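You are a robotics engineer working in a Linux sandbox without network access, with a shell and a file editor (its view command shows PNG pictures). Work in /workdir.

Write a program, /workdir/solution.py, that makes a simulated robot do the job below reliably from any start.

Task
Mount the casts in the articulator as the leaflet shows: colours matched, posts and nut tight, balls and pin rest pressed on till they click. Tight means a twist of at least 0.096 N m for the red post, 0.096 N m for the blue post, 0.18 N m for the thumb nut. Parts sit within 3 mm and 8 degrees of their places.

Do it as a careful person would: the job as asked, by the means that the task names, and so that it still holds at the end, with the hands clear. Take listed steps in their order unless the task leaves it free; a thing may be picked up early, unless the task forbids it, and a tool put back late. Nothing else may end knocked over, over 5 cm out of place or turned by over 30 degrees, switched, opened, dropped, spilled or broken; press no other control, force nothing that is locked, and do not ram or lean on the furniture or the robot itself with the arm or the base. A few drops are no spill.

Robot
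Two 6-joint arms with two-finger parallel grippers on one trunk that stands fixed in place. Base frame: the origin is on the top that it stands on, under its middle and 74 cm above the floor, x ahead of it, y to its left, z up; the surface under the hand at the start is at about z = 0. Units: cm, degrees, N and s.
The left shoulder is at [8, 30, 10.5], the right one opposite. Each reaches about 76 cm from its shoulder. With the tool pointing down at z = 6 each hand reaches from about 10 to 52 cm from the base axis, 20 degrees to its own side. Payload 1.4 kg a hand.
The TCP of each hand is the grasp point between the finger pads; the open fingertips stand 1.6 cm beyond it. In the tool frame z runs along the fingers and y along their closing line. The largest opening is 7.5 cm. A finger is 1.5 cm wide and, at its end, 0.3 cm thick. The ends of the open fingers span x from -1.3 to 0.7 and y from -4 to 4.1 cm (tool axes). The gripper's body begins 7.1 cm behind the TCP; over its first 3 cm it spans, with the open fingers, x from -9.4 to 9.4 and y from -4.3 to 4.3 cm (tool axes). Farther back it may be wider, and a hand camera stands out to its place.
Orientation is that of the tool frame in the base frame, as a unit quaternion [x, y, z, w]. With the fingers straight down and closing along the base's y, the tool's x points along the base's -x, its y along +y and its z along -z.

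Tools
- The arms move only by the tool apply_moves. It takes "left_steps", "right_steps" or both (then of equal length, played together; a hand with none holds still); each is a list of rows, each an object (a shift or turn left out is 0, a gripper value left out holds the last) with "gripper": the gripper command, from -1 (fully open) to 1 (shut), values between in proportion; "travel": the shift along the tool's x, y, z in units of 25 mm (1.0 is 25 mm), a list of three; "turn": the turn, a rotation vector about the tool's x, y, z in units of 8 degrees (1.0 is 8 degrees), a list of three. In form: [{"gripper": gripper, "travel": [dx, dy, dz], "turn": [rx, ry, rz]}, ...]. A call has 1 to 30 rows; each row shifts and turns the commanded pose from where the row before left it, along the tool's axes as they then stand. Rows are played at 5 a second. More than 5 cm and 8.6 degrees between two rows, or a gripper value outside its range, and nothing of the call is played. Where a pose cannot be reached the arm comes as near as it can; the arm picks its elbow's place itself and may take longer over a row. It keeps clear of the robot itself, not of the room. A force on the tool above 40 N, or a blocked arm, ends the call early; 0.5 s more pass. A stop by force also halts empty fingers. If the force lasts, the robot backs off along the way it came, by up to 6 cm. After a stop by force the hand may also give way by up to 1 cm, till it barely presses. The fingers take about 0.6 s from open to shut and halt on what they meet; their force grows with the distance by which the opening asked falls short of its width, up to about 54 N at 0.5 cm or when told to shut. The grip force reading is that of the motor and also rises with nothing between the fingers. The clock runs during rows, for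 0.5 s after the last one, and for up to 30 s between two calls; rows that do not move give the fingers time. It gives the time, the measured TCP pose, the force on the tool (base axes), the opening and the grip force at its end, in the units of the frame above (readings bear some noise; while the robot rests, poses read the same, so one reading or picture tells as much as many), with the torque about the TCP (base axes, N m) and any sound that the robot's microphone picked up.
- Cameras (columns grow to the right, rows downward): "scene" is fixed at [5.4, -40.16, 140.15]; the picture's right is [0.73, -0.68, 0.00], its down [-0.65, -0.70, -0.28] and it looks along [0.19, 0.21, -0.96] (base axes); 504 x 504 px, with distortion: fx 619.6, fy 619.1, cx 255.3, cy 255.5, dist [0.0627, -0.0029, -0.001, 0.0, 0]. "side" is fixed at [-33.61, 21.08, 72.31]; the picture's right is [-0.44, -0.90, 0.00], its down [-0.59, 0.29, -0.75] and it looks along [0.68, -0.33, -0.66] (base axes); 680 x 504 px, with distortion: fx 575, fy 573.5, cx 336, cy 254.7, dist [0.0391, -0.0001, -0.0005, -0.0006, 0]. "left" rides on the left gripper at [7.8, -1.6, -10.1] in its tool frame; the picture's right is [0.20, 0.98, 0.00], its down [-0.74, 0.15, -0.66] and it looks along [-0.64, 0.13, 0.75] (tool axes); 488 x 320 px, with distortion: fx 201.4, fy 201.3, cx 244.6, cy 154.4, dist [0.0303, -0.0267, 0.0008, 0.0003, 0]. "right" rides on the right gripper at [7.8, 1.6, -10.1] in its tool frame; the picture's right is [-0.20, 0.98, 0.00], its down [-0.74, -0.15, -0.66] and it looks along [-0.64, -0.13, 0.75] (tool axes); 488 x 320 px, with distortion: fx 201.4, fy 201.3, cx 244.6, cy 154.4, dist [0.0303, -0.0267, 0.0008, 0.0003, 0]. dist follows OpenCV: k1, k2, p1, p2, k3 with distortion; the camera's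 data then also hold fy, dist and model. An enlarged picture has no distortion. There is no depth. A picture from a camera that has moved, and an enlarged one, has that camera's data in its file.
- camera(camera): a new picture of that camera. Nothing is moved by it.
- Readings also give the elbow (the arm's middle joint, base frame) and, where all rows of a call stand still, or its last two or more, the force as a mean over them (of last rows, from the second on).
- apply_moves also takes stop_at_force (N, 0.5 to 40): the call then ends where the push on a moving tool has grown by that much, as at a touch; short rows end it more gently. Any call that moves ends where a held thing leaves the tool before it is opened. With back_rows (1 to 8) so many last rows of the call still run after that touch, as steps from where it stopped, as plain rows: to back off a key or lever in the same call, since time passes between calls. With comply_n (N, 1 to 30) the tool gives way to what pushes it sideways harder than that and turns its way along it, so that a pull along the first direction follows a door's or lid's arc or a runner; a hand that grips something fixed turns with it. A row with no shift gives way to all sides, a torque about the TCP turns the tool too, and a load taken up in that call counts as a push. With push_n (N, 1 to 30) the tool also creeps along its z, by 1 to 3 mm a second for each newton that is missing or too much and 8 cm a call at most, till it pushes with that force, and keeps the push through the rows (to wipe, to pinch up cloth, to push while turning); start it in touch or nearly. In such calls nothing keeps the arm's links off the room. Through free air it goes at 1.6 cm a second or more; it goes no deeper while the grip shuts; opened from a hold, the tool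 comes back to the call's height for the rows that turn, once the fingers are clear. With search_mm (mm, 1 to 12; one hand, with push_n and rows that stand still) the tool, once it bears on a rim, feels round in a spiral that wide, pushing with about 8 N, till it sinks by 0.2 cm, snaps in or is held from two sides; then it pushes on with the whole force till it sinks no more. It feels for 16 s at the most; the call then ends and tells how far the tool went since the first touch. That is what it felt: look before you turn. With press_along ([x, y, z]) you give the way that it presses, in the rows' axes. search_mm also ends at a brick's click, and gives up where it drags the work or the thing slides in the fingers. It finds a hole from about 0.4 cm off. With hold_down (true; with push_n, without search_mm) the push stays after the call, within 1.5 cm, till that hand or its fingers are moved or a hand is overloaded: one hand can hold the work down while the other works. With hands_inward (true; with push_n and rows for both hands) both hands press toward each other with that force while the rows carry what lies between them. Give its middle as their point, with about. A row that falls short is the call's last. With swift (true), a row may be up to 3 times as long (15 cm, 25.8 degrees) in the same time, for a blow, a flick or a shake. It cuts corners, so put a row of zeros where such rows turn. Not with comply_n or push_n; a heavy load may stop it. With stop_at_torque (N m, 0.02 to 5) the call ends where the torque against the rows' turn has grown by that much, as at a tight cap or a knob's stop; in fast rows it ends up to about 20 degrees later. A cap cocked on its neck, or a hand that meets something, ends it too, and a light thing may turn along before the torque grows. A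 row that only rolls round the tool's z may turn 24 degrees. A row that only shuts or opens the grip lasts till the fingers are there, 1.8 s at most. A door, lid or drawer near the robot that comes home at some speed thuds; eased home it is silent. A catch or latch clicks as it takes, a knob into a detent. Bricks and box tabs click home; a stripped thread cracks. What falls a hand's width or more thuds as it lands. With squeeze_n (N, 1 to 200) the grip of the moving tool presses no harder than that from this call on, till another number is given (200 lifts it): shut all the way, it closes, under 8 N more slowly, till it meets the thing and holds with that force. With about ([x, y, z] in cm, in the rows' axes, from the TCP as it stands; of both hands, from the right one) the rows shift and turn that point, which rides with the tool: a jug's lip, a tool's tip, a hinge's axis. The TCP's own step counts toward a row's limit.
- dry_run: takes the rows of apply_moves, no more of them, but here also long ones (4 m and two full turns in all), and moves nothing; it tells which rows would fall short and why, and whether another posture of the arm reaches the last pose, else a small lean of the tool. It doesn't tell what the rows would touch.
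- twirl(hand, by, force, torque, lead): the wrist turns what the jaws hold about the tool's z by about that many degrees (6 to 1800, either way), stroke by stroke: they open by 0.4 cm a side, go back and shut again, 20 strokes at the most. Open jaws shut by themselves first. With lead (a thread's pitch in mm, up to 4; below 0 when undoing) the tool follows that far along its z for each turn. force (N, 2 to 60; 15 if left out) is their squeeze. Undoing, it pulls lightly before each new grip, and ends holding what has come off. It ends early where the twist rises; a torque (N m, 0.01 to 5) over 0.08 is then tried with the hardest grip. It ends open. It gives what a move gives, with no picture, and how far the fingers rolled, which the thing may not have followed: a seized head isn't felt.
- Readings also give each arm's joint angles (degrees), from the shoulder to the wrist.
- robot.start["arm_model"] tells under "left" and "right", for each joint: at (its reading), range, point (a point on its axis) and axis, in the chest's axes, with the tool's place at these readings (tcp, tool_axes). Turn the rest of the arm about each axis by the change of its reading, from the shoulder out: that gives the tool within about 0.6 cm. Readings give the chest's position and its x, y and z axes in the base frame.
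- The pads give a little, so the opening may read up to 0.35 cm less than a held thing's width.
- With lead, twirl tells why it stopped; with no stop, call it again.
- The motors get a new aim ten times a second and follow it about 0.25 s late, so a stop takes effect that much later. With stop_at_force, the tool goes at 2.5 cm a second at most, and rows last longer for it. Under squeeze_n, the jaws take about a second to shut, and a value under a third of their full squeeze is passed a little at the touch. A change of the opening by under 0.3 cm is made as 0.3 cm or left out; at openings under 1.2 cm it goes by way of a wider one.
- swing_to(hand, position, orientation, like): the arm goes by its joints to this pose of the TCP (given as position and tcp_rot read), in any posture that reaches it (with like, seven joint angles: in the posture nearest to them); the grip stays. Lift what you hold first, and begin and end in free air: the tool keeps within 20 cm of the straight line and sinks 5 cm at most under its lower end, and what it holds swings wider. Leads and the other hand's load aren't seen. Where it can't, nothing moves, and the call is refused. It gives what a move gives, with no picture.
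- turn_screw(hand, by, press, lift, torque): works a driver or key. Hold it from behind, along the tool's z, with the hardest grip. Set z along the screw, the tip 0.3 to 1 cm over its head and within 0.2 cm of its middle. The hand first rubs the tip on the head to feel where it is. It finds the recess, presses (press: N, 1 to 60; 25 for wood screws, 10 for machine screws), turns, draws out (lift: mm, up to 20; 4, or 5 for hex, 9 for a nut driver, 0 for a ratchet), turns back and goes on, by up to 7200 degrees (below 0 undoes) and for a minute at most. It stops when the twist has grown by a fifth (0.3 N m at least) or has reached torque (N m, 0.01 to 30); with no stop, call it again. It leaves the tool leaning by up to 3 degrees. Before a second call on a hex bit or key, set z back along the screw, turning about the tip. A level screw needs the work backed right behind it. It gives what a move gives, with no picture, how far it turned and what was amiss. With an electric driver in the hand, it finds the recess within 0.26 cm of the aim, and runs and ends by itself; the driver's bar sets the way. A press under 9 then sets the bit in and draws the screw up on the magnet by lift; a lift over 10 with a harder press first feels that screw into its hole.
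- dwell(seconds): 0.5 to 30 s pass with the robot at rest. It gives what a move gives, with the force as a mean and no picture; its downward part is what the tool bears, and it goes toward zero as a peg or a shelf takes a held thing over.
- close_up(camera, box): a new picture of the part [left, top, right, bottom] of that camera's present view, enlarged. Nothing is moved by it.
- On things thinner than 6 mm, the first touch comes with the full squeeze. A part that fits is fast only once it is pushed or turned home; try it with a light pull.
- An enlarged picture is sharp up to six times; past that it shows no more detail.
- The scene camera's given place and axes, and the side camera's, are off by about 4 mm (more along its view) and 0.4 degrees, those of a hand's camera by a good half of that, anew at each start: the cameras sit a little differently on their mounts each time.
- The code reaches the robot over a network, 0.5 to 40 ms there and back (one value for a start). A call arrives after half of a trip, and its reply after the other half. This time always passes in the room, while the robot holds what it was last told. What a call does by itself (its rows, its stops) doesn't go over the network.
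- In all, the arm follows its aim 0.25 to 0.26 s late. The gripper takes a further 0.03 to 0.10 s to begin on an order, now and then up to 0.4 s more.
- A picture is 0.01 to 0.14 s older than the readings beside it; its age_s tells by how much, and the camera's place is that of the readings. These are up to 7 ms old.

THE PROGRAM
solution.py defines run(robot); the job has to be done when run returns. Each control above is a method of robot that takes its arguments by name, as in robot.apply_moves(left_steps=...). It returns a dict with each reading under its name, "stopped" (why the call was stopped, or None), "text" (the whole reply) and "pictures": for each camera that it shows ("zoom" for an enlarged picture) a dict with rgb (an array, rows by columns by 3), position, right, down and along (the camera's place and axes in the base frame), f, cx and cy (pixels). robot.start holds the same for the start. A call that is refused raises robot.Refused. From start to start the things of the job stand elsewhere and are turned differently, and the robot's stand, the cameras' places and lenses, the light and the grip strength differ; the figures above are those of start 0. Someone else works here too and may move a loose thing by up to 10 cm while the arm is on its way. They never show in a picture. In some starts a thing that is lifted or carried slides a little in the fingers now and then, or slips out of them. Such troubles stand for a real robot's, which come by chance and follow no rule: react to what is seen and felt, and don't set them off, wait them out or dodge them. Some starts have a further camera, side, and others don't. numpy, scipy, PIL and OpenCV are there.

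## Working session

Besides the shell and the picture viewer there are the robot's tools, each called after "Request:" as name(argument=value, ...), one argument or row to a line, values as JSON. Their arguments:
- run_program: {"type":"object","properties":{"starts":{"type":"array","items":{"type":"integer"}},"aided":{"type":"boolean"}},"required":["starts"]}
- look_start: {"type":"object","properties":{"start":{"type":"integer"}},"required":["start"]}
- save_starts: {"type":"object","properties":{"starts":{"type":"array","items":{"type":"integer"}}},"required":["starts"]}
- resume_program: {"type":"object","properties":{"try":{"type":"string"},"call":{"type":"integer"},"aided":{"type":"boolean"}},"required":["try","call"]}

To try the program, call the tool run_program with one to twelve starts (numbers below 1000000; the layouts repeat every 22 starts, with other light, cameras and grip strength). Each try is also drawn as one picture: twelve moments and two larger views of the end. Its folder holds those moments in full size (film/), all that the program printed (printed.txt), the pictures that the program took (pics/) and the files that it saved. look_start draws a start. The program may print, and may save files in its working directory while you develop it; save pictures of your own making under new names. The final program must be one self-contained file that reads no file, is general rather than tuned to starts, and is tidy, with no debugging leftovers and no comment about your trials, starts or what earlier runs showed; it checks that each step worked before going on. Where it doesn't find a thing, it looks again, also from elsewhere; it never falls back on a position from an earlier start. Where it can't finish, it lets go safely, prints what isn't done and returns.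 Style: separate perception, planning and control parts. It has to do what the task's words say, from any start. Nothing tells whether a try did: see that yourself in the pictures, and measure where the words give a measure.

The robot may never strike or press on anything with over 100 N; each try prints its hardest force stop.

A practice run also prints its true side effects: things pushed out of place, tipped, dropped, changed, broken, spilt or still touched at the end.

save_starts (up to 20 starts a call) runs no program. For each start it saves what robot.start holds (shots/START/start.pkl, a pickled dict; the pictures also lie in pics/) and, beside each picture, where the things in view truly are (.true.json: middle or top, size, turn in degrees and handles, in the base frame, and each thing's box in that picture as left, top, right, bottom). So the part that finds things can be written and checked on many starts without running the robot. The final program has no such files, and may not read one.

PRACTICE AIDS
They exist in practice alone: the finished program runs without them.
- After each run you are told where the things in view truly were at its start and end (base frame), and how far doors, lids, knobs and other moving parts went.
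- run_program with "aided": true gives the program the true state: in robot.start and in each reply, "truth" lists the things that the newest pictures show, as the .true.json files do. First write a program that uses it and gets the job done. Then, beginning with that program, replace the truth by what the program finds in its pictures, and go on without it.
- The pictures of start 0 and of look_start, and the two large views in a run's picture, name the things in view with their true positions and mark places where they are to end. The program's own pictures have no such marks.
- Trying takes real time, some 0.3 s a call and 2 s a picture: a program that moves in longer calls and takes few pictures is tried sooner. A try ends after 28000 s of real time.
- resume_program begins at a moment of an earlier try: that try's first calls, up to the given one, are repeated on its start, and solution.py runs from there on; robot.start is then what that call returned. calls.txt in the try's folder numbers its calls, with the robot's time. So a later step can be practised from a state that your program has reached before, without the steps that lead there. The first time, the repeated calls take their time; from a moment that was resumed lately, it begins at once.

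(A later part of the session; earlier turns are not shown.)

```bash
cd /workdir; wc -l src/*.py
```

```text
   118 src/a_geometry.py
   198 src/b_shapes.py
   110 src/b_things.py
   210 src/c_belief.py
   208 src/c_vision.py
   152 src/c_weyes.py
   281 src/c_xfinder.py
    92 src/d_kinematics.py
   173 src/e_room.py
   433 src/f_planner.py
    45 src/f_steps.py
   173 src/g_arm.py
   531 src/h_skills.py
   137 src/i_job.py
  2861 total
```

```bash
cd /workdir; cat src/c_xfinder.py
```

```text
# ======================================================================================
# Perception: finding things on the table
# ======================================================================================

# Logarithms of red over green, of blue over green and of brightness, each against the table's: means, deviations.
COLOURS = {
    "table": ((0, 0.01, -0.05), (0.045, 0.055, 0.28)),
    "white": ((-0.14, 0.15, 0.63), (0.045, 0.05, 0.25)),
    "paper": ((-0.13, 0.13, 0.46), (0.045, 0.05, 0.3)),
    "grey": ((-0.13, 0.15, 0.25), (0.06, 0.06, 0.28)),
    "black": ((-0.11, 0.14, -0.6), (0.07, 0.08, 0.38)),
    "slate": ((-0.3, 0.28, 0.2), (0.08, 0.08, 0.3)),
    "red": ((0.7, 0.1, -0.2), (0.27, 0.08, 0.3)),
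    "pink": ((0.69, 0.21, 0.02), (0.16, 0.06, 0.25)),
    "orange": ((0.38, -0.43, 0.07), (0.1, 0.16, 0.22)),
    "yellow": ((-0.04, -0.22, 0.3), (0.045, 0.08, 0.26)),
    "green": ((-0.75, -0.26, -0.08), (0.22, 0.1, 0.24)),
    "blue": ((-0.52, 0.58, -0.06), (0.22, 0.18, 0.3)),
}
ROBOT_COLOURS = ("white", "paper", "grey", "black", "slate")
WORKSPACE = np.array([(-12.0, -66.0), (92.0, 70.0)])
TABLE_MIDDLE = np.array([(8.0, -22.0), (44.0, 32.0)])
GLANCES = np.vstack([Z, unit(level(circle(0.55)[::5], 1))])


def shades(rgb):
    logs = np.log(rgb + 6)
    return np.stack([logs[..., 0] - logs[..., 1], logs[..., 2] - logs[..., 1], logs.mean(-1)], -1)


def commonest_shade(samples, start):
    """The middle of the crowd of shades whose hue is near that of start."""
    for width in (0.1, 0.06):
        start = np.average(samples, 0, np.exp(-(norm((samples - start)[:, :2]) / width) ** 2) + 1e-9)
    return start


@dataclass
class Probes:
    """Points in and around a thing that show the same colour from most directions above it."""
    points: np.ndarray
    colours: np.ndarray
    weights: np.ndarray
    size: float

    def core(self):
        """The indices of the innermost probes of each of the thing's own colours."""
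        order = np.argsort(norm(self.points[:, :2]))
        return np.concatenate([order[self.colours[order] == k][:2] for k in np.unique(self.colours) if k])


def make_probes(parts, blur):
    """Probes for shapes at poses (shape, pose) that stand together on the table, for a picture with this blur (cm)."""
    corners = np.vstack([carry(T, shape.corners) for shape, T in parts])
    size = norm(corners[:, :2]).max()
    random, border = np.random.default_rng(0), 0.9 + 0.1 * size
    inner = np.vstack([carry(T, random.dirichlet(np.full(len(s.corners), 2 / len(s.corners)), 150) @ s.corners)
                       for shape, T in parts for s in shape.solids]
                      + [carry(T, level(random.dirichlet(np.ones(len(m.outline)), 20) @ m.outline, m.z))
                         for shape, T in parts for m in shape.marks])
    edges = np.vstack([carry(T, shape.points) for shape, T in parts])
    edges = random.choice(edges[edges[:, 2] < 12], 400)
    around = edges + level(circle(border), 0)[random.integers(ROUND, size=len(edges))] * random.uniform(0.5, 1, (len(edges), 1))
    points, seen = np.vstack([inner, around]), []
    for glance, aside in zip(np.vstack([GLANCES] * 2), level(circle(blur + 0.02 * size), 0)[::2]):
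        eye = 150 * glance
        ends = points + aside
        ends = eye + (ends - eye) * eye[2] / (eye[2] - ends[:, 2:])
        shares, colours = zip(*(shape.colours_seen(point(inverse(T), eye), carry(inverse(T), ends)) for shape, T in parts))
        seen.append(np.where(np.isfinite(shares).any(0), np.array(colours)[np.argmin(shares, 0), np.arange(len(ends))], "table"))
    chosen, colours, weights = [], [], []
    for k, colour in enumerate(COLOURS):
        steady = (np.array(seen) == colour).mean(0)
        fine = np.flatnonzero(steady > 0.8)
        picks = spread_evenly(points[fine], size + (26 if colour == "table" else 14), 2 * blur + 0.04 * size)
        chosen += fine[picks].tolist()
        colours += [k] * len(picks)
        weights += [max(len(picks), 1) ** -0.6] * len(picks)
    return Probes(points[chosen], np.array(colours), np.array(weights) / sum(weights), size)


def spread_evenly(points, count, apart):
    """The indices of up to so many points that lie as far apart as can be."""
    picks, away = [], np.full(len(points), np.inf)
    while len(picks) < count and away.max(initial=0) > apart:
        picks.append(int(away.argmax()))
        away = np.minimum(away, norm(points - points[picks[-1]]))
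    return picks


class View:
    """A picture as maps of how well each colour fits, with what is known to hide the table left blank."""
    BLANK = 0.4

    def __init__(self, picture, where, arms, table=None):
        self.picture, self.back = picture, inverse(where)
        self.blank = np.any([self._covered(shape, T) for shape, T in arms], 0)
        shade = shades(cv2.GaussianBlur(picture.rgb, (0, 0), 0.6))
        if table is None:
            spots = level(grid_of(TABLE_MIDDLE, 1.0), 0)
            spots = spots[self.shows(spots)]
            samples = shade[self._pixels(spots)[:2]] if len(spots) > 100 else shade[::3, ::3].reshape(-1, 3)
            self.table = commonest_shade(samples, np.median(samples, 0))
        else:
            self.table = commonest_shade(shade[::3, ::3].reshape(-1, 3), table)
        shade = (shade - self.table).astype(np.float32)
        likely = np.array([(1 + (((shade - np.float32(mean)) / np.float32(deviation)) ** 2).sum(-1) / 6) ** -4.5
                           for mean, deviation in COLOURS.values()])
        self.maps = likely / (0.8 * likely.max(0) + 0.2 * likely + 0.004)
        for colour, fits in zip(COLOURS, self.maps):
            fits[self.blank] = np.maximum(fits[self.blank] * (colour not in ROBOT_COLOURS), self.BLANK)

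    def _covered(self, shape, T):
        """The pixels that a shape at the pose T in the camera's frame covers."""
        mask = np.zeros(self.picture.rgb.shape[:2], np.uint8)
        if isinstance(shape, Blob):
            centres = carry(T, shape.balls[:, :3])
            for pixel, depth, radius in zip(self.picture.project(centres), centres[:, 2], 1.2 * shape.balls[:, 3]):
                if depth > 2 * radius:
                    cv2.circle(mask, pixel.astype(int).tolist(), int(self.picture.focal * radius / depth), 1, -1)
        else:
            for corners in (carry(T, solid.corners) for solid in shape.solids):
                if corners[:, 2].min() > 1:
                    cv2.fillConvexPoly(mask, cv2.convexHull(self.picture.project(corners).astype(np.int32)), 1)
        return mask > 0

    def hide(self, shape, T):
        """Blank out a thing that is known to be at the pose T in the room."""
        covered = self._covered(shape, self.back @ T)
        self.blank |= covered
        self.maps[:, covered] = self.BLANK

    def _pixels(self, points):
        seen = carry(self.back.astype(np.float32), points.astype(np.float32))
        pixels = self.picture.project(seen)
        columns, rows = np.moveaxis(np.round(pixels).clip(0, self.picture.size - 1).astype(int), -1, 0)
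        return rows, columns, self.picture.inside(pixels, 0) & (seen[..., 2] > 2)

    def fitness(self, points, colours):
        """How well these colours fit at points of the room."""
        rows, columns, inside = self._pixels(points)
        return np.where(inside, self.maps[colours, rows, columns], self.BLANK)

    def score(self, probes, spots, yaw):
        """How well a thing fits at each spot (x, y) with this yaw."""
        return self.fitness(level(spots, 0)[:, None] + probes.points @ rot(yaw * Z).T, probes.colours) @ probes.weights

    def by_colour(self, probes, row):
        """How well each of a thing's own colours fits where a row (score, x, y, yaw) puts it."""
        fitness = self.fitness(carry(flat_pose(*row[1:]), probes.points), probes.colours)
        return np.array([fitness[probes.colours == k].mean() for k in np.unique(probes.colours) if k])

    def shows(self, points):
        rows, columns, inside = self._pixels(points)
        return inside & ~self.blank[rows, columns]

    def suspects(self, probes, spots, yaws):
        """How well a thing fits at the likelier of these spots: rows of score, x, y and yaw, the best first."""
        places, core = level(spots, 0)[:, None], probes.core()
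        places = places[self.fitness(places + probes.points[core] * Z, probes.colours[core]).max(1) > self.BLANK - 0.02]
        if len(places) > 1500:
            places = places[(self.fitness(places + level(circle(probes.size + 2)[::4], 0), 0) > 0.6).sum(1) > 1]
        spots = places[:, 0, :2]
        rows = np.vstack([np.c_[self.score(probes, spots, yaw), spots, np.full(len(spots), yaw)] for yaw in yaws])
        return rows[np.argsort(-rows[:, 0])[:20000]]


def grid_of(bounds, step):
    return np.stack(np.meshgrid(*(np.arange(low, high, step) for low, high in np.transpose(bounds))), -1).reshape(-1, 2)


def distinct(rows, count, apart, turned_by=np.inf):
    """The first few rows (score, x, y, yaw) that differ by a distance or a turn."""
    out = []
    while len(rows) and len(out) < count:
        out.append(rows[0])
        rows = rows[(norm(rows[:, 1:3] - rows[0, 1:3]) > apart) | (np.abs(wrap(rows[:, 3] - rows[0, 3])) > turned_by)]
    return out


class Finder:
    """Searches whole pictures for things by their colours, and makes sure of each by its edges in a closer view."""

    def __init__(self, belief, eyes):
        self.belief, self.eyes = belief, eyes
        for name in SHAPES:
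            belief.lose(name)
        for name, T in IN_BOARD.items():
            belief.put(name, "board", T, spread((0.1, 0.1, 0.05), (0.7, 0.7, 0)))

    def family(self, name):
        """A thing and what rides on it."""
        return [name] + [n for n in SHAPES if self.belief.frames[n].parent == name]

    def probes(self, name, stance, blur):
        return make_probes([(SHAPES[n], stance @ self.belief.relative(n, name)[0]) for n in self.family(name)], blur)

    def view(self, picture, camera, sought=(), table=None):
        view = View(picture, self.belief.pose(f"{camera} camera"), self.eyes.arms_in(camera), table)
        for name in self.belief.known(SHAPES):
            if name not in sought:
                view.hide(SHAPES[name], self.belief.pose(name))
        return view

    def search(self, camera, names):
        """Look for lost things in all that a camera sees; returns those that stay lost."""
        overview = self.view(self.eyes.whole_picture(camera), camera)
        for name in sorted(names, key=lambda n: -SHAPES[n].radius):
            suspects = []
            for stance in stances(name):
                probes = self.probes(name, stance, 0.3)
                rows = overview.suspects(probes, grid_of(WORKSPACE, 0.35 + 0.06 * probes.size), yaws_for(probes.size, 1.0))
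                suspects += [(row, stance) for row in distinct(plausible(name, rows), 3, probes.size) if row[0] > 0.6]
            suspects.sort(key=lambda suspect: -suspect[0][0])
            if any(self.confirm(camera, name, stance, row, overview.table) for row, stance in suspects[:4]):
                overview.back = inverse(self.belief.pose(f"{camera} camera"))
                for n in self.family(name):
                    overview.hide(SHAPES[n], self.belief.pose(n))
            else:
                self.belief.lose(name)
        return [name for name in names if not self.belief.known([name])]

    def suppose(self, camera, name, stance, row):
        """Believe a thing to rest where a row (score, x, y, yaw) from a camera's picture says."""
        size, frame = SHAPES[name].radius, f"{camera} camera"
        self.belief.put(name, None, flat_pose(*row[1:]) @ stance, spread(0.5, 2) if name in SCENERY else spread(0.01, 0.1))
        self.belief.stir(name, 10, np.clip(16 / size, 5, 12) * (name not in ROUND_PARTS or lies(stance)))
        T = self.belief.relative(name, frame)[0]
        sight = unit(inverse(T)[:3, 3])
        across = (np.eye(3) - np.outer(sight, sight)) / (0.15 + 0.05 * size) ** 2
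        self.belief.absorb([(name, frame, T, block_diag(across, np.zeros((3, 3))), np.zeros(6))])

    def confirm(self, camera, name, stance, row, table):
        """Take a closer look at a suspect; where it is the thing, the belief learns its place."""
        family, probes = self.family(name), self.probes(name, stance, 0.06)
        self.suppose(camera, name, stance, row)
        picture = self.eyes.picture(camera, np.vstack([carry(self.belief.pose(n), SHAPES[n].corners) for n in family]), 3.0)
        view, reach = self.view(picture, camera, family, table), 1 + 0.1 * probes.size
        rows = view.suspects(probes, grid_of([row[1:3] - reach, row[1:3] + reach], reach / 10), yaws_for(probes.size, 0.2))
        rows, tried = plausible(name, rows), []
        for row in distinct(rows, 1 if name in ROUND_PARTS and not lies(stance) else 5, np.inf, 25 * DEG):
            fitness = view.by_colour(probes, row)
            if row[0] > max(rows[0, 0] - 0.1, 0.7) and ("plate" not in name or fitness.min() > 0.45):
                self.suppose(camera, name, stance, row)
                fits = self.eyes.fit(picture, camera, family)
                match = np.average([fits[n].match for n in family], weights=[fits[n].length + 1e-6 for n in family])
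                if fits[name].good and match > 0.45 or "ball" in name and row[0] > 0.78:
                    tried.append((match + row[0], row, fits))
                if match > 0.7:
                    break
        if tried:
            _, row, fits = max(tried, key=lambda t: t[0])
            self.suppose(camera, name, stance, row)
            self.eyes.absorb(camera, fits, name)
        return bool(tried)

    def gone(self, names):
        """Those of the things that the scene camera should see in their places, but doesn't."""
        view = self.view(self.eyes.whole_picture("scene"), "scene", [n for name in names for n in self.family(name)])
        missing = []
        for name in names:
            T = self.belief.pose(name)
            middle = point(T, SHAPES[name].centre) * (1, 1, 0)
            probes = self.probes(name, shifted(T, -middle), 0.3)
            spots = middle[:2] + grid_of([(-0.6, -0.6), (0.7, 0.7)], 0.3)
            fitness = view.by_colour(probes, np.r_[0, spots[view.score(probes, spots, 0).argmax()], 0])
            if view.shows(middle + probes.points).mean() > 0.8 and fitness.max() < 0.55:
                missing.append(name)
        return missing


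def plausible(name, rows):
    """The rows (score, x, y, yaw) that may be true: the leaflet faces the robot."""
    return rows[np.sin(np.arctan2(rows[:, 2], rows[:, 1]) - rows[:, 3]) > 0.3] if name == "leaflet" else rows


def yaws_for(size, step):
    """Yaws between which the far end of a thing of this size moves by about a step."""
    return np.linspace(0, 2 * np.pi, int(np.clip(2 * np.pi * size / step, 16, 90)), endpoint=False)
```

```bash
cd /workdir; cat src/i_job.py; cat src/e_room.py
```

```text
# ======================================================================================
# The job
# ======================================================================================

ATTEMPTS = 7


class Job:
    """Goes through the leaflet's steps, and gets over what goes wrong in each."""

    def __init__(self, robot):
        self.bench = Bench(robot)
        self.belief, self.placed, self.done = self.bench.belief, set(), []

    def survey(self):
        bench = self.bench
        lost = bench.finder.search("scene", [name for name in SHAPES if name not in IN_BOARD])
        for arm in bench.arms.values():
            bench.park(arm, PARKINGS[0])
        bench.find(lost)

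    def get_ready(self):
        """Measure the errors of both arms, and slide the base a little if a stud is too near an arm's foot."""
        bench = self.bench
        for side in sorted(set(SIDES) - bench.calibrated, reverse=True):
            bench.use(side)
        leg = None if self.placed or bench.base_slid or self.belief.root(STEPS[0].name) else bench.planner.room_for_posts()
        if leg:
            bench.slide_base(leg)

    def keep_track(self):
        """Find again whatever has been moved or lost."""
        loose = [n for n in SHAPES if self.belief.frames[n].parent is None]
        known = self.belief.known(loose)
        lost = self.bench.finder.gone(known) + [n for n in loose if n not in known and n not in SCENERY]
        if lost:
            self.bench.find(lost)

    def attempt(self, step):
        bench = self.bench
        self.keep_track()
        self.get_ready()
        if step.name not in self.placed:
            if self.belief.root(step.name) is None:
                bench.fetch(step)
            bench.place(step)
            self.placed.add(step.name)
        if step.turns:
            (Screwing if step.onto[0] == "base" else StackScrewing)(bench, step).run()
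        if step.pressed:
            bench.press(step)

    def recover(self, step, trouble, regrip):
        """Get the hand clear, find out where the part is, and put it down if it needs a new grip."""
        bench, name = self.bench, step.name
        arm = bench.arms[bench.planner.working or "left"]
        arm.call("dwell", seconds=0.5)
        held = self.belief.root(name) == arm.side
        aside, height, _ = bench.astray(step)
        if held and arm.opening > bench.leg.grip.width - 0.7:
            bench.rise(arm, max(step.entry + 1 - height, 1) if aside < 1.5 else 1)
            if regrip or not bench.leg.last:
                self.put_away(name)
        else:
            arm.fingers(min(max(arm.opening, 1) + 1.3, FULL_OPENING))
            bench.rise(arm, 3)
            if held:
                self.find_dropped(step, arm, aside < 0.6)
        if isinstance(trouble, Unseen):
            self.relocate(trouble.name)

    def put_away(self, name, fall=0.0):
        bench = self.bench
        legs = bench.planner.put_away(bench.leg.side, name, bench.leg.grip, fall)
        if legs:
            bench.leave(name, legs[0])

    def find_dropped(self, step, arm, over_seat):
        """A part that slipped out right over its seat may have gone on by itself."""
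        bench, name = self.bench, step.name
        if over_seat:
            self.belief.put(name, "base", pose(np.add(step.seat, step.rest * Z)), spread((0.2, 0.2, 0.3), 3))
            bench.check_seated(arm, step)
            self.placed.add(name)
        else:
            self.belief.lose(name)

    def relocate(self, name):
        """Search for a thing; one that stood in the board may have been moved with that."""
        self.placed.discard(name)
        if self.belief.frames[name].parent == "board":
            self.bench.find(["board"])
            if self.bench.eyes.look("scene", [name])[name].match > 0.35:
                return
        self.bench.find([name])

    def do(self, step):
        trouble = None
        for attempt in range(ATTEMPTS):
            self.bench.planner.restless = 0.7 * max(attempt - 1, 0)
            try:
                if trouble:
                    self.recover(step, trouble, regrip=attempt % 2 == 0)
                self.attempt(step)
                self.done.append(step.name)
                return
            except Trouble as new:
                trouble = new
        self.give_up(step)
        raise trouble

    def give_up(self, step):
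        """Leave the part on the table if it is still in the hand."""
        with contextlib.suppress(Trouble):
            self.recover(step, Trouble(), regrip=True)
        for fall in (0.0, 0.6, 1.2):
            with contextlib.suppress(Trouble):
                if self.belief.root(step.name):
                    self.put_away(step.name, fall)

    def withdraw(self):
        for arm in self.bench.arms.values():
            with contextlib.suppress(Trouble):
                self.bench.park(arm, PARKINGS[0])


def run(robot):
    job = Job(robot)
    try:
        job.survey()
        for step in STEPS:
            job.do(step)
    except Trouble as trouble:
        print(f"Stopped: {trouble}. Not done: {', '.join(step.name for step in STEPS if step.name not in job.done)}.")
    job.withdraw()
def _finger_balls():
    """Balls (x, y outward from the pad, z, radius) that fill one finger, in tool axes."""
    balls = []
    for z, left, thick in ((1.42, -0.7, 0.3), (1.0, -1.1, 0.42), (0.5, -1.55, 0.56), (0.0, -2.0, 0.7),
                           (-0.7, -2.7, 0.95), (-1.5, -3.7, 1.25), (-2.4, -5.2, 1.7), (-3.4, -7.0, 2.2),
                           (-4.7, -9.4, 2.4)):
        r = thick / 2
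        count = int(min(5, np.ceil((0.55 - left) / (2.2 * r)) + 1))
        balls += [(x, r, z, r) for x in np.linspace(left + r, 0.55 - r, count)]
    return np.array(balls)


FINGER_BALLS = _finger_balls()


def hand_balls(opening, camera_side):
    """Balls (x, y, z, radius) that fill the hand with its camera, in tool axes."""
    fingers = [(FINGER_BALLS + (0, opening / 2, 0, 0)) * (1, side, 1, 1) for side in (1, -1)]
    body = [(x, y, -6.7, 1.5) for x in (-8.0, -5.6, -3.2, -0.7) for y in (-3.0, -1.0, 1.0, 3.0)]
    body += [(-4.56, 0, z, 3.4) for z in (-10.0, -13.0, -16.0)] + [(-8.0, 0, -9.7, 2.2)]
    body += [(x, camera_side * (x + 2) / 6.5, -11.7, 0.9) for x in (0.0, 2.0, 4.0, 6.0)]
    body += [(8.6, camera_side * 1.75, -11.0, 2.4)]
    return np.vstack(fingers + [body])


@functools.cache
def link_balls(chain):
    """Balls that fill the arm's links at the rest posture: (link, balls) pairs."""
    _, shoulder, elbow, pitch, yaw, _ = chain.points
    upward = unit(np.cross(pitch - elbow, chain.axes[1]))
    knee = elbow + 4.5 * upward + 4 * unit(pitch - elbow)

    def row(a, b, count, radius):
        return np.c_[np.linspace(a, b, count), np.full(count, radius)]

    return [(1, row(shoulder + 0.3 * (elbow - shoulder), elbow, 5, 4.6)),
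            (2, row(knee, pitch, 7, 4.3)),
            (3, np.vstack([row((pitch + yaw) / 2, yaw, 2, 4.6), [(*yaw - 2 * chain.axes[4], 4.3)]])),
            (4, row(chain.wrist, chain.wrist, 1, 3.8))]


def placed_balls(T, balls):
    centres = carry(T, balls[..., :3])
    return np.concatenate([centres, np.broadcast_to(balls[..., 3:], centres.shape[:-1] + (1,))], -1)


def arm_balls(hand, side, joints, opening, load=None):
    """Balls that fill an arm, its hand and its load (balls in tool axes), for one or many postures."""
    links = hand.footing @ np.array(hand.chain.links(joints + hand.joint_errors(hand.joints)))
    tool = links[5] @ hand.chain.tool
    balls = [placed_balls(links[k], b) for k, b in link_balls(hand.chain)]
    balls.append(placed_balls(tool, hand_balls(opening, 1 if side == "right" else -1)))
    return np.concatenate(balls + ([] if load is None else [placed_balls(tool, load)]), -2)


class Room:
    """The table top and upright boxes with rounded corners that an arm has to keep clear of."""

    def __init__(self, boxes):
        poses, self.halves, self.rounding = (np.array(column, np.float32) for column in zip(*boxes))
        self.frames, self.centres = inverse(poses).astype(np.float32), poses[:, :3, 3]
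        self.sizes = norm(self.halves)

    def clearance(self, balls, table=0.0, most=5.0):
        """The least free space, up to most, around each set of balls (n x m x 4)."""
        centres, radii = balls[..., :3].astype(np.float32), balls[..., 3].astype(np.float32)
        least = np.minimum((centres[..., 2] - radii).min(-1) + table, most)
        low, high = (centres - radii[..., None]).min(1), (centres + radii[..., None]).max(1)
        away = norm(np.maximum(np.maximum(low[:, None] - self.centres, self.centres - high[:, None]), 0))
        for k, near in enumerate((away - self.sizes < most).T):
            if not near.any():
                continue
            over = np.abs(centres[near] @ self.frames[k, :3, :3].T + self.frames[k, :3, 3]) - self.halves[k]
            dx, dy = over[..., 0] + self.rounding[k], over[..., 1] + self.rounding[k]
            flat = np.hypot(np.maximum(dx, 0), np.maximum(dy, 0)) + np.minimum(np.maximum(dx, dy), 0)
            flat -= self.rounding[k]
            tall = over[..., 2]
            distance = np.hypot(np.maximum(flat, 0), np.maximum(tall, 0)) + np.minimum(np.maximum(flat, tall), 0)
            least[near] = np.minimum(least[near], (distance - radii[near]).min(-1))
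        return least


class Guard:
    """The robot halts an arm that comes near its own body; this tells how far postures stay from that."""
    FINGER = np.array([(0.1, 0, 0.6, 0.6), (0.1, 0.8, -2.9, 0.8), (-3.5, -0.5, -3.6, 2.2),
                       (-0.2, 1.6, -6.2, 1.2), (-4.4, 0.8, -6.8, 1.9), (-8, 1.2, -6.2, 1.5)])
    HAND = np.array([(8.6, 1.9, -11.3, 1.3), (7.1, 1.9, -10.3, 1.4), (-7.3, 1.8, -7.3, 2.2), (-7.3, -1.8, -7.3, 2.2),
                     (-4.6, 0, -9.5, 3.7), (-4.6, 0, -14.5, 3), (-4.6, 0, -17.5, 3)])

    def __init__(self, chain, side):
        self.chain, self.hand = chain, self.HAND * (1, 1 if side == "right" else -1, 1, 1)
        feet = [(pose(chain.foot * (1, side, 1)), (1.7, 8.8, 4.4), 0.1) for side in (1, -1)]
        self.fixed = Room(feet + [(pose(), (1.9, 1.9, 7.2), 1.9), (MAST_POSE @ pose(40 * Z), (0.1, 0.1, 40), 0.1)])
        _, shoulder, elbow, pitch, yaw, _ = chain.points
        self.shoulder = np.array([(*shoulder, 5.0), (*chain.foot[:2], shoulder[2], 4.8)])
        self.upper = np.c_[shoulder + np.outer((0.15, 0.3, 0.45, 0.6), elbow - shoulder), (4.9, 3.9, 4.1, 3.0)]
        self.wrist = np.array([(*pitch, 4.3), (*yaw, 3.7)])
        self.halts = []

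    def note_halt(self, joints, opening):
        """Take in that the robot halted the arm in this posture."""
        free = self.clearance(joints[None], opening)[0]
        if free < 2:
            self.halts.append((joints, free + 0.3))

    def clearance(self, joints, opening):
        links = self.chain.links(joints)
        fingers = [(self.FINGER + (0, opening / 2, 0, 0)) * (1, side, 1, 1) for side in (1, -1)]
        hand = placed_balls(links[5] @ self.chain.tool, np.vstack([self.hand, *fingers]))
        arm = np.hstack([placed_balls(links[0], self.shoulder), placed_balls(links[1], self.upper)])[:, None]
        apart = norm(hand[:, :, None, :3] - arm[..., :3]) - hand[:, :, None, 3] - arm[..., 3]
        fixed = self.fixed.clearance(np.hstack([hand, placed_balls(links[3], self.wrist)]), np.inf, 8.0) - 2.5
        errors = [np.maximum(error - 0.12 * norm((joints - at) * JOINT_WEIGHTS), 0) for at, error in self.halts]
        return np.minimum(apart.min((1, 2)), fixed) - sum(errors)


JOINT_WEIGHTS = np.array([40.0, 40.0, 35.0, 25.0, 20.0, 14.0])


def joint_way(a, b, step=1.5):
    count = int(np.ceil(norm((b - a) * JOINT_WEIGHTS) / step)) + 1
    return np.linspace(a, b, max(count, 2))


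def find_route(start, goal, clearance, draw, margin):
    """Postures that lead from start to goal and keep a margin, except close to their ends."""
    ends = np.array([start, goal])
    at_ends = np.minimum(clearance(ends) - 0.15, margin)

    def free(a, b):
        way = joint_way(a, b)
        away = norm((way[:, None] - ends) * JOINT_WEIGHTS)
        needed = np.minimum((at_ends + 0.1 * away).min(1), margin)
        return all((clearance(way[s]) >= needed[s]).all() for s in (np.s_[len(way) // 2 % 4::4], np.s_[:]))

    if free(start, goal):
        return [start, goal]
    random = np.random.default_rng(0)
    trees = [([start], [None]), ([goal], [None])]

    def grow(tree, aim, longest):
        nodes, parents = tree
        distances = norm((np.array(nodes) - aim) * JOINT_WEIGHTS)
        k = int(distances.argmin())
        new = nodes[k] + (aim - nodes[k]) * min(1, longest / (distances[k] + 1e-9))
        if not free(nodes[k], new):
            return None
        nodes.append(new)
        parents.append(k)
        return new

    def branch(tree):
        k, out = len(tree[0]) - 1, []
        while k is not None:
            out.append(tree[0][k])
            k = tree[1][k]
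        return out

    for turn, aim in enumerate(draw(random)):
        new = grow(trees[turn % 2], aim, random.uniform(6, 30))
        if new is not None and grow(trees[1 - turn % 2], new, np.inf) is not None:
            route = branch(trees[0])[::-1] + branch(trees[1])[1:]
            break
    else:
        return None
    for _ in range(2):
        dense = [route[0]] + [q for a, b in zip(route, route[1:]) for q in joint_way(a, b, 8)[1:]]
        route, k = [dense[0]], 0
        while k < len(dense) - 1:
            k = next((j for j in range(len(dense) - 1, k + 1, -1) if free(dense[k], dense[j])), k + 1)
            route.append(dense[k])
        route = route[::-1]
    return route
```

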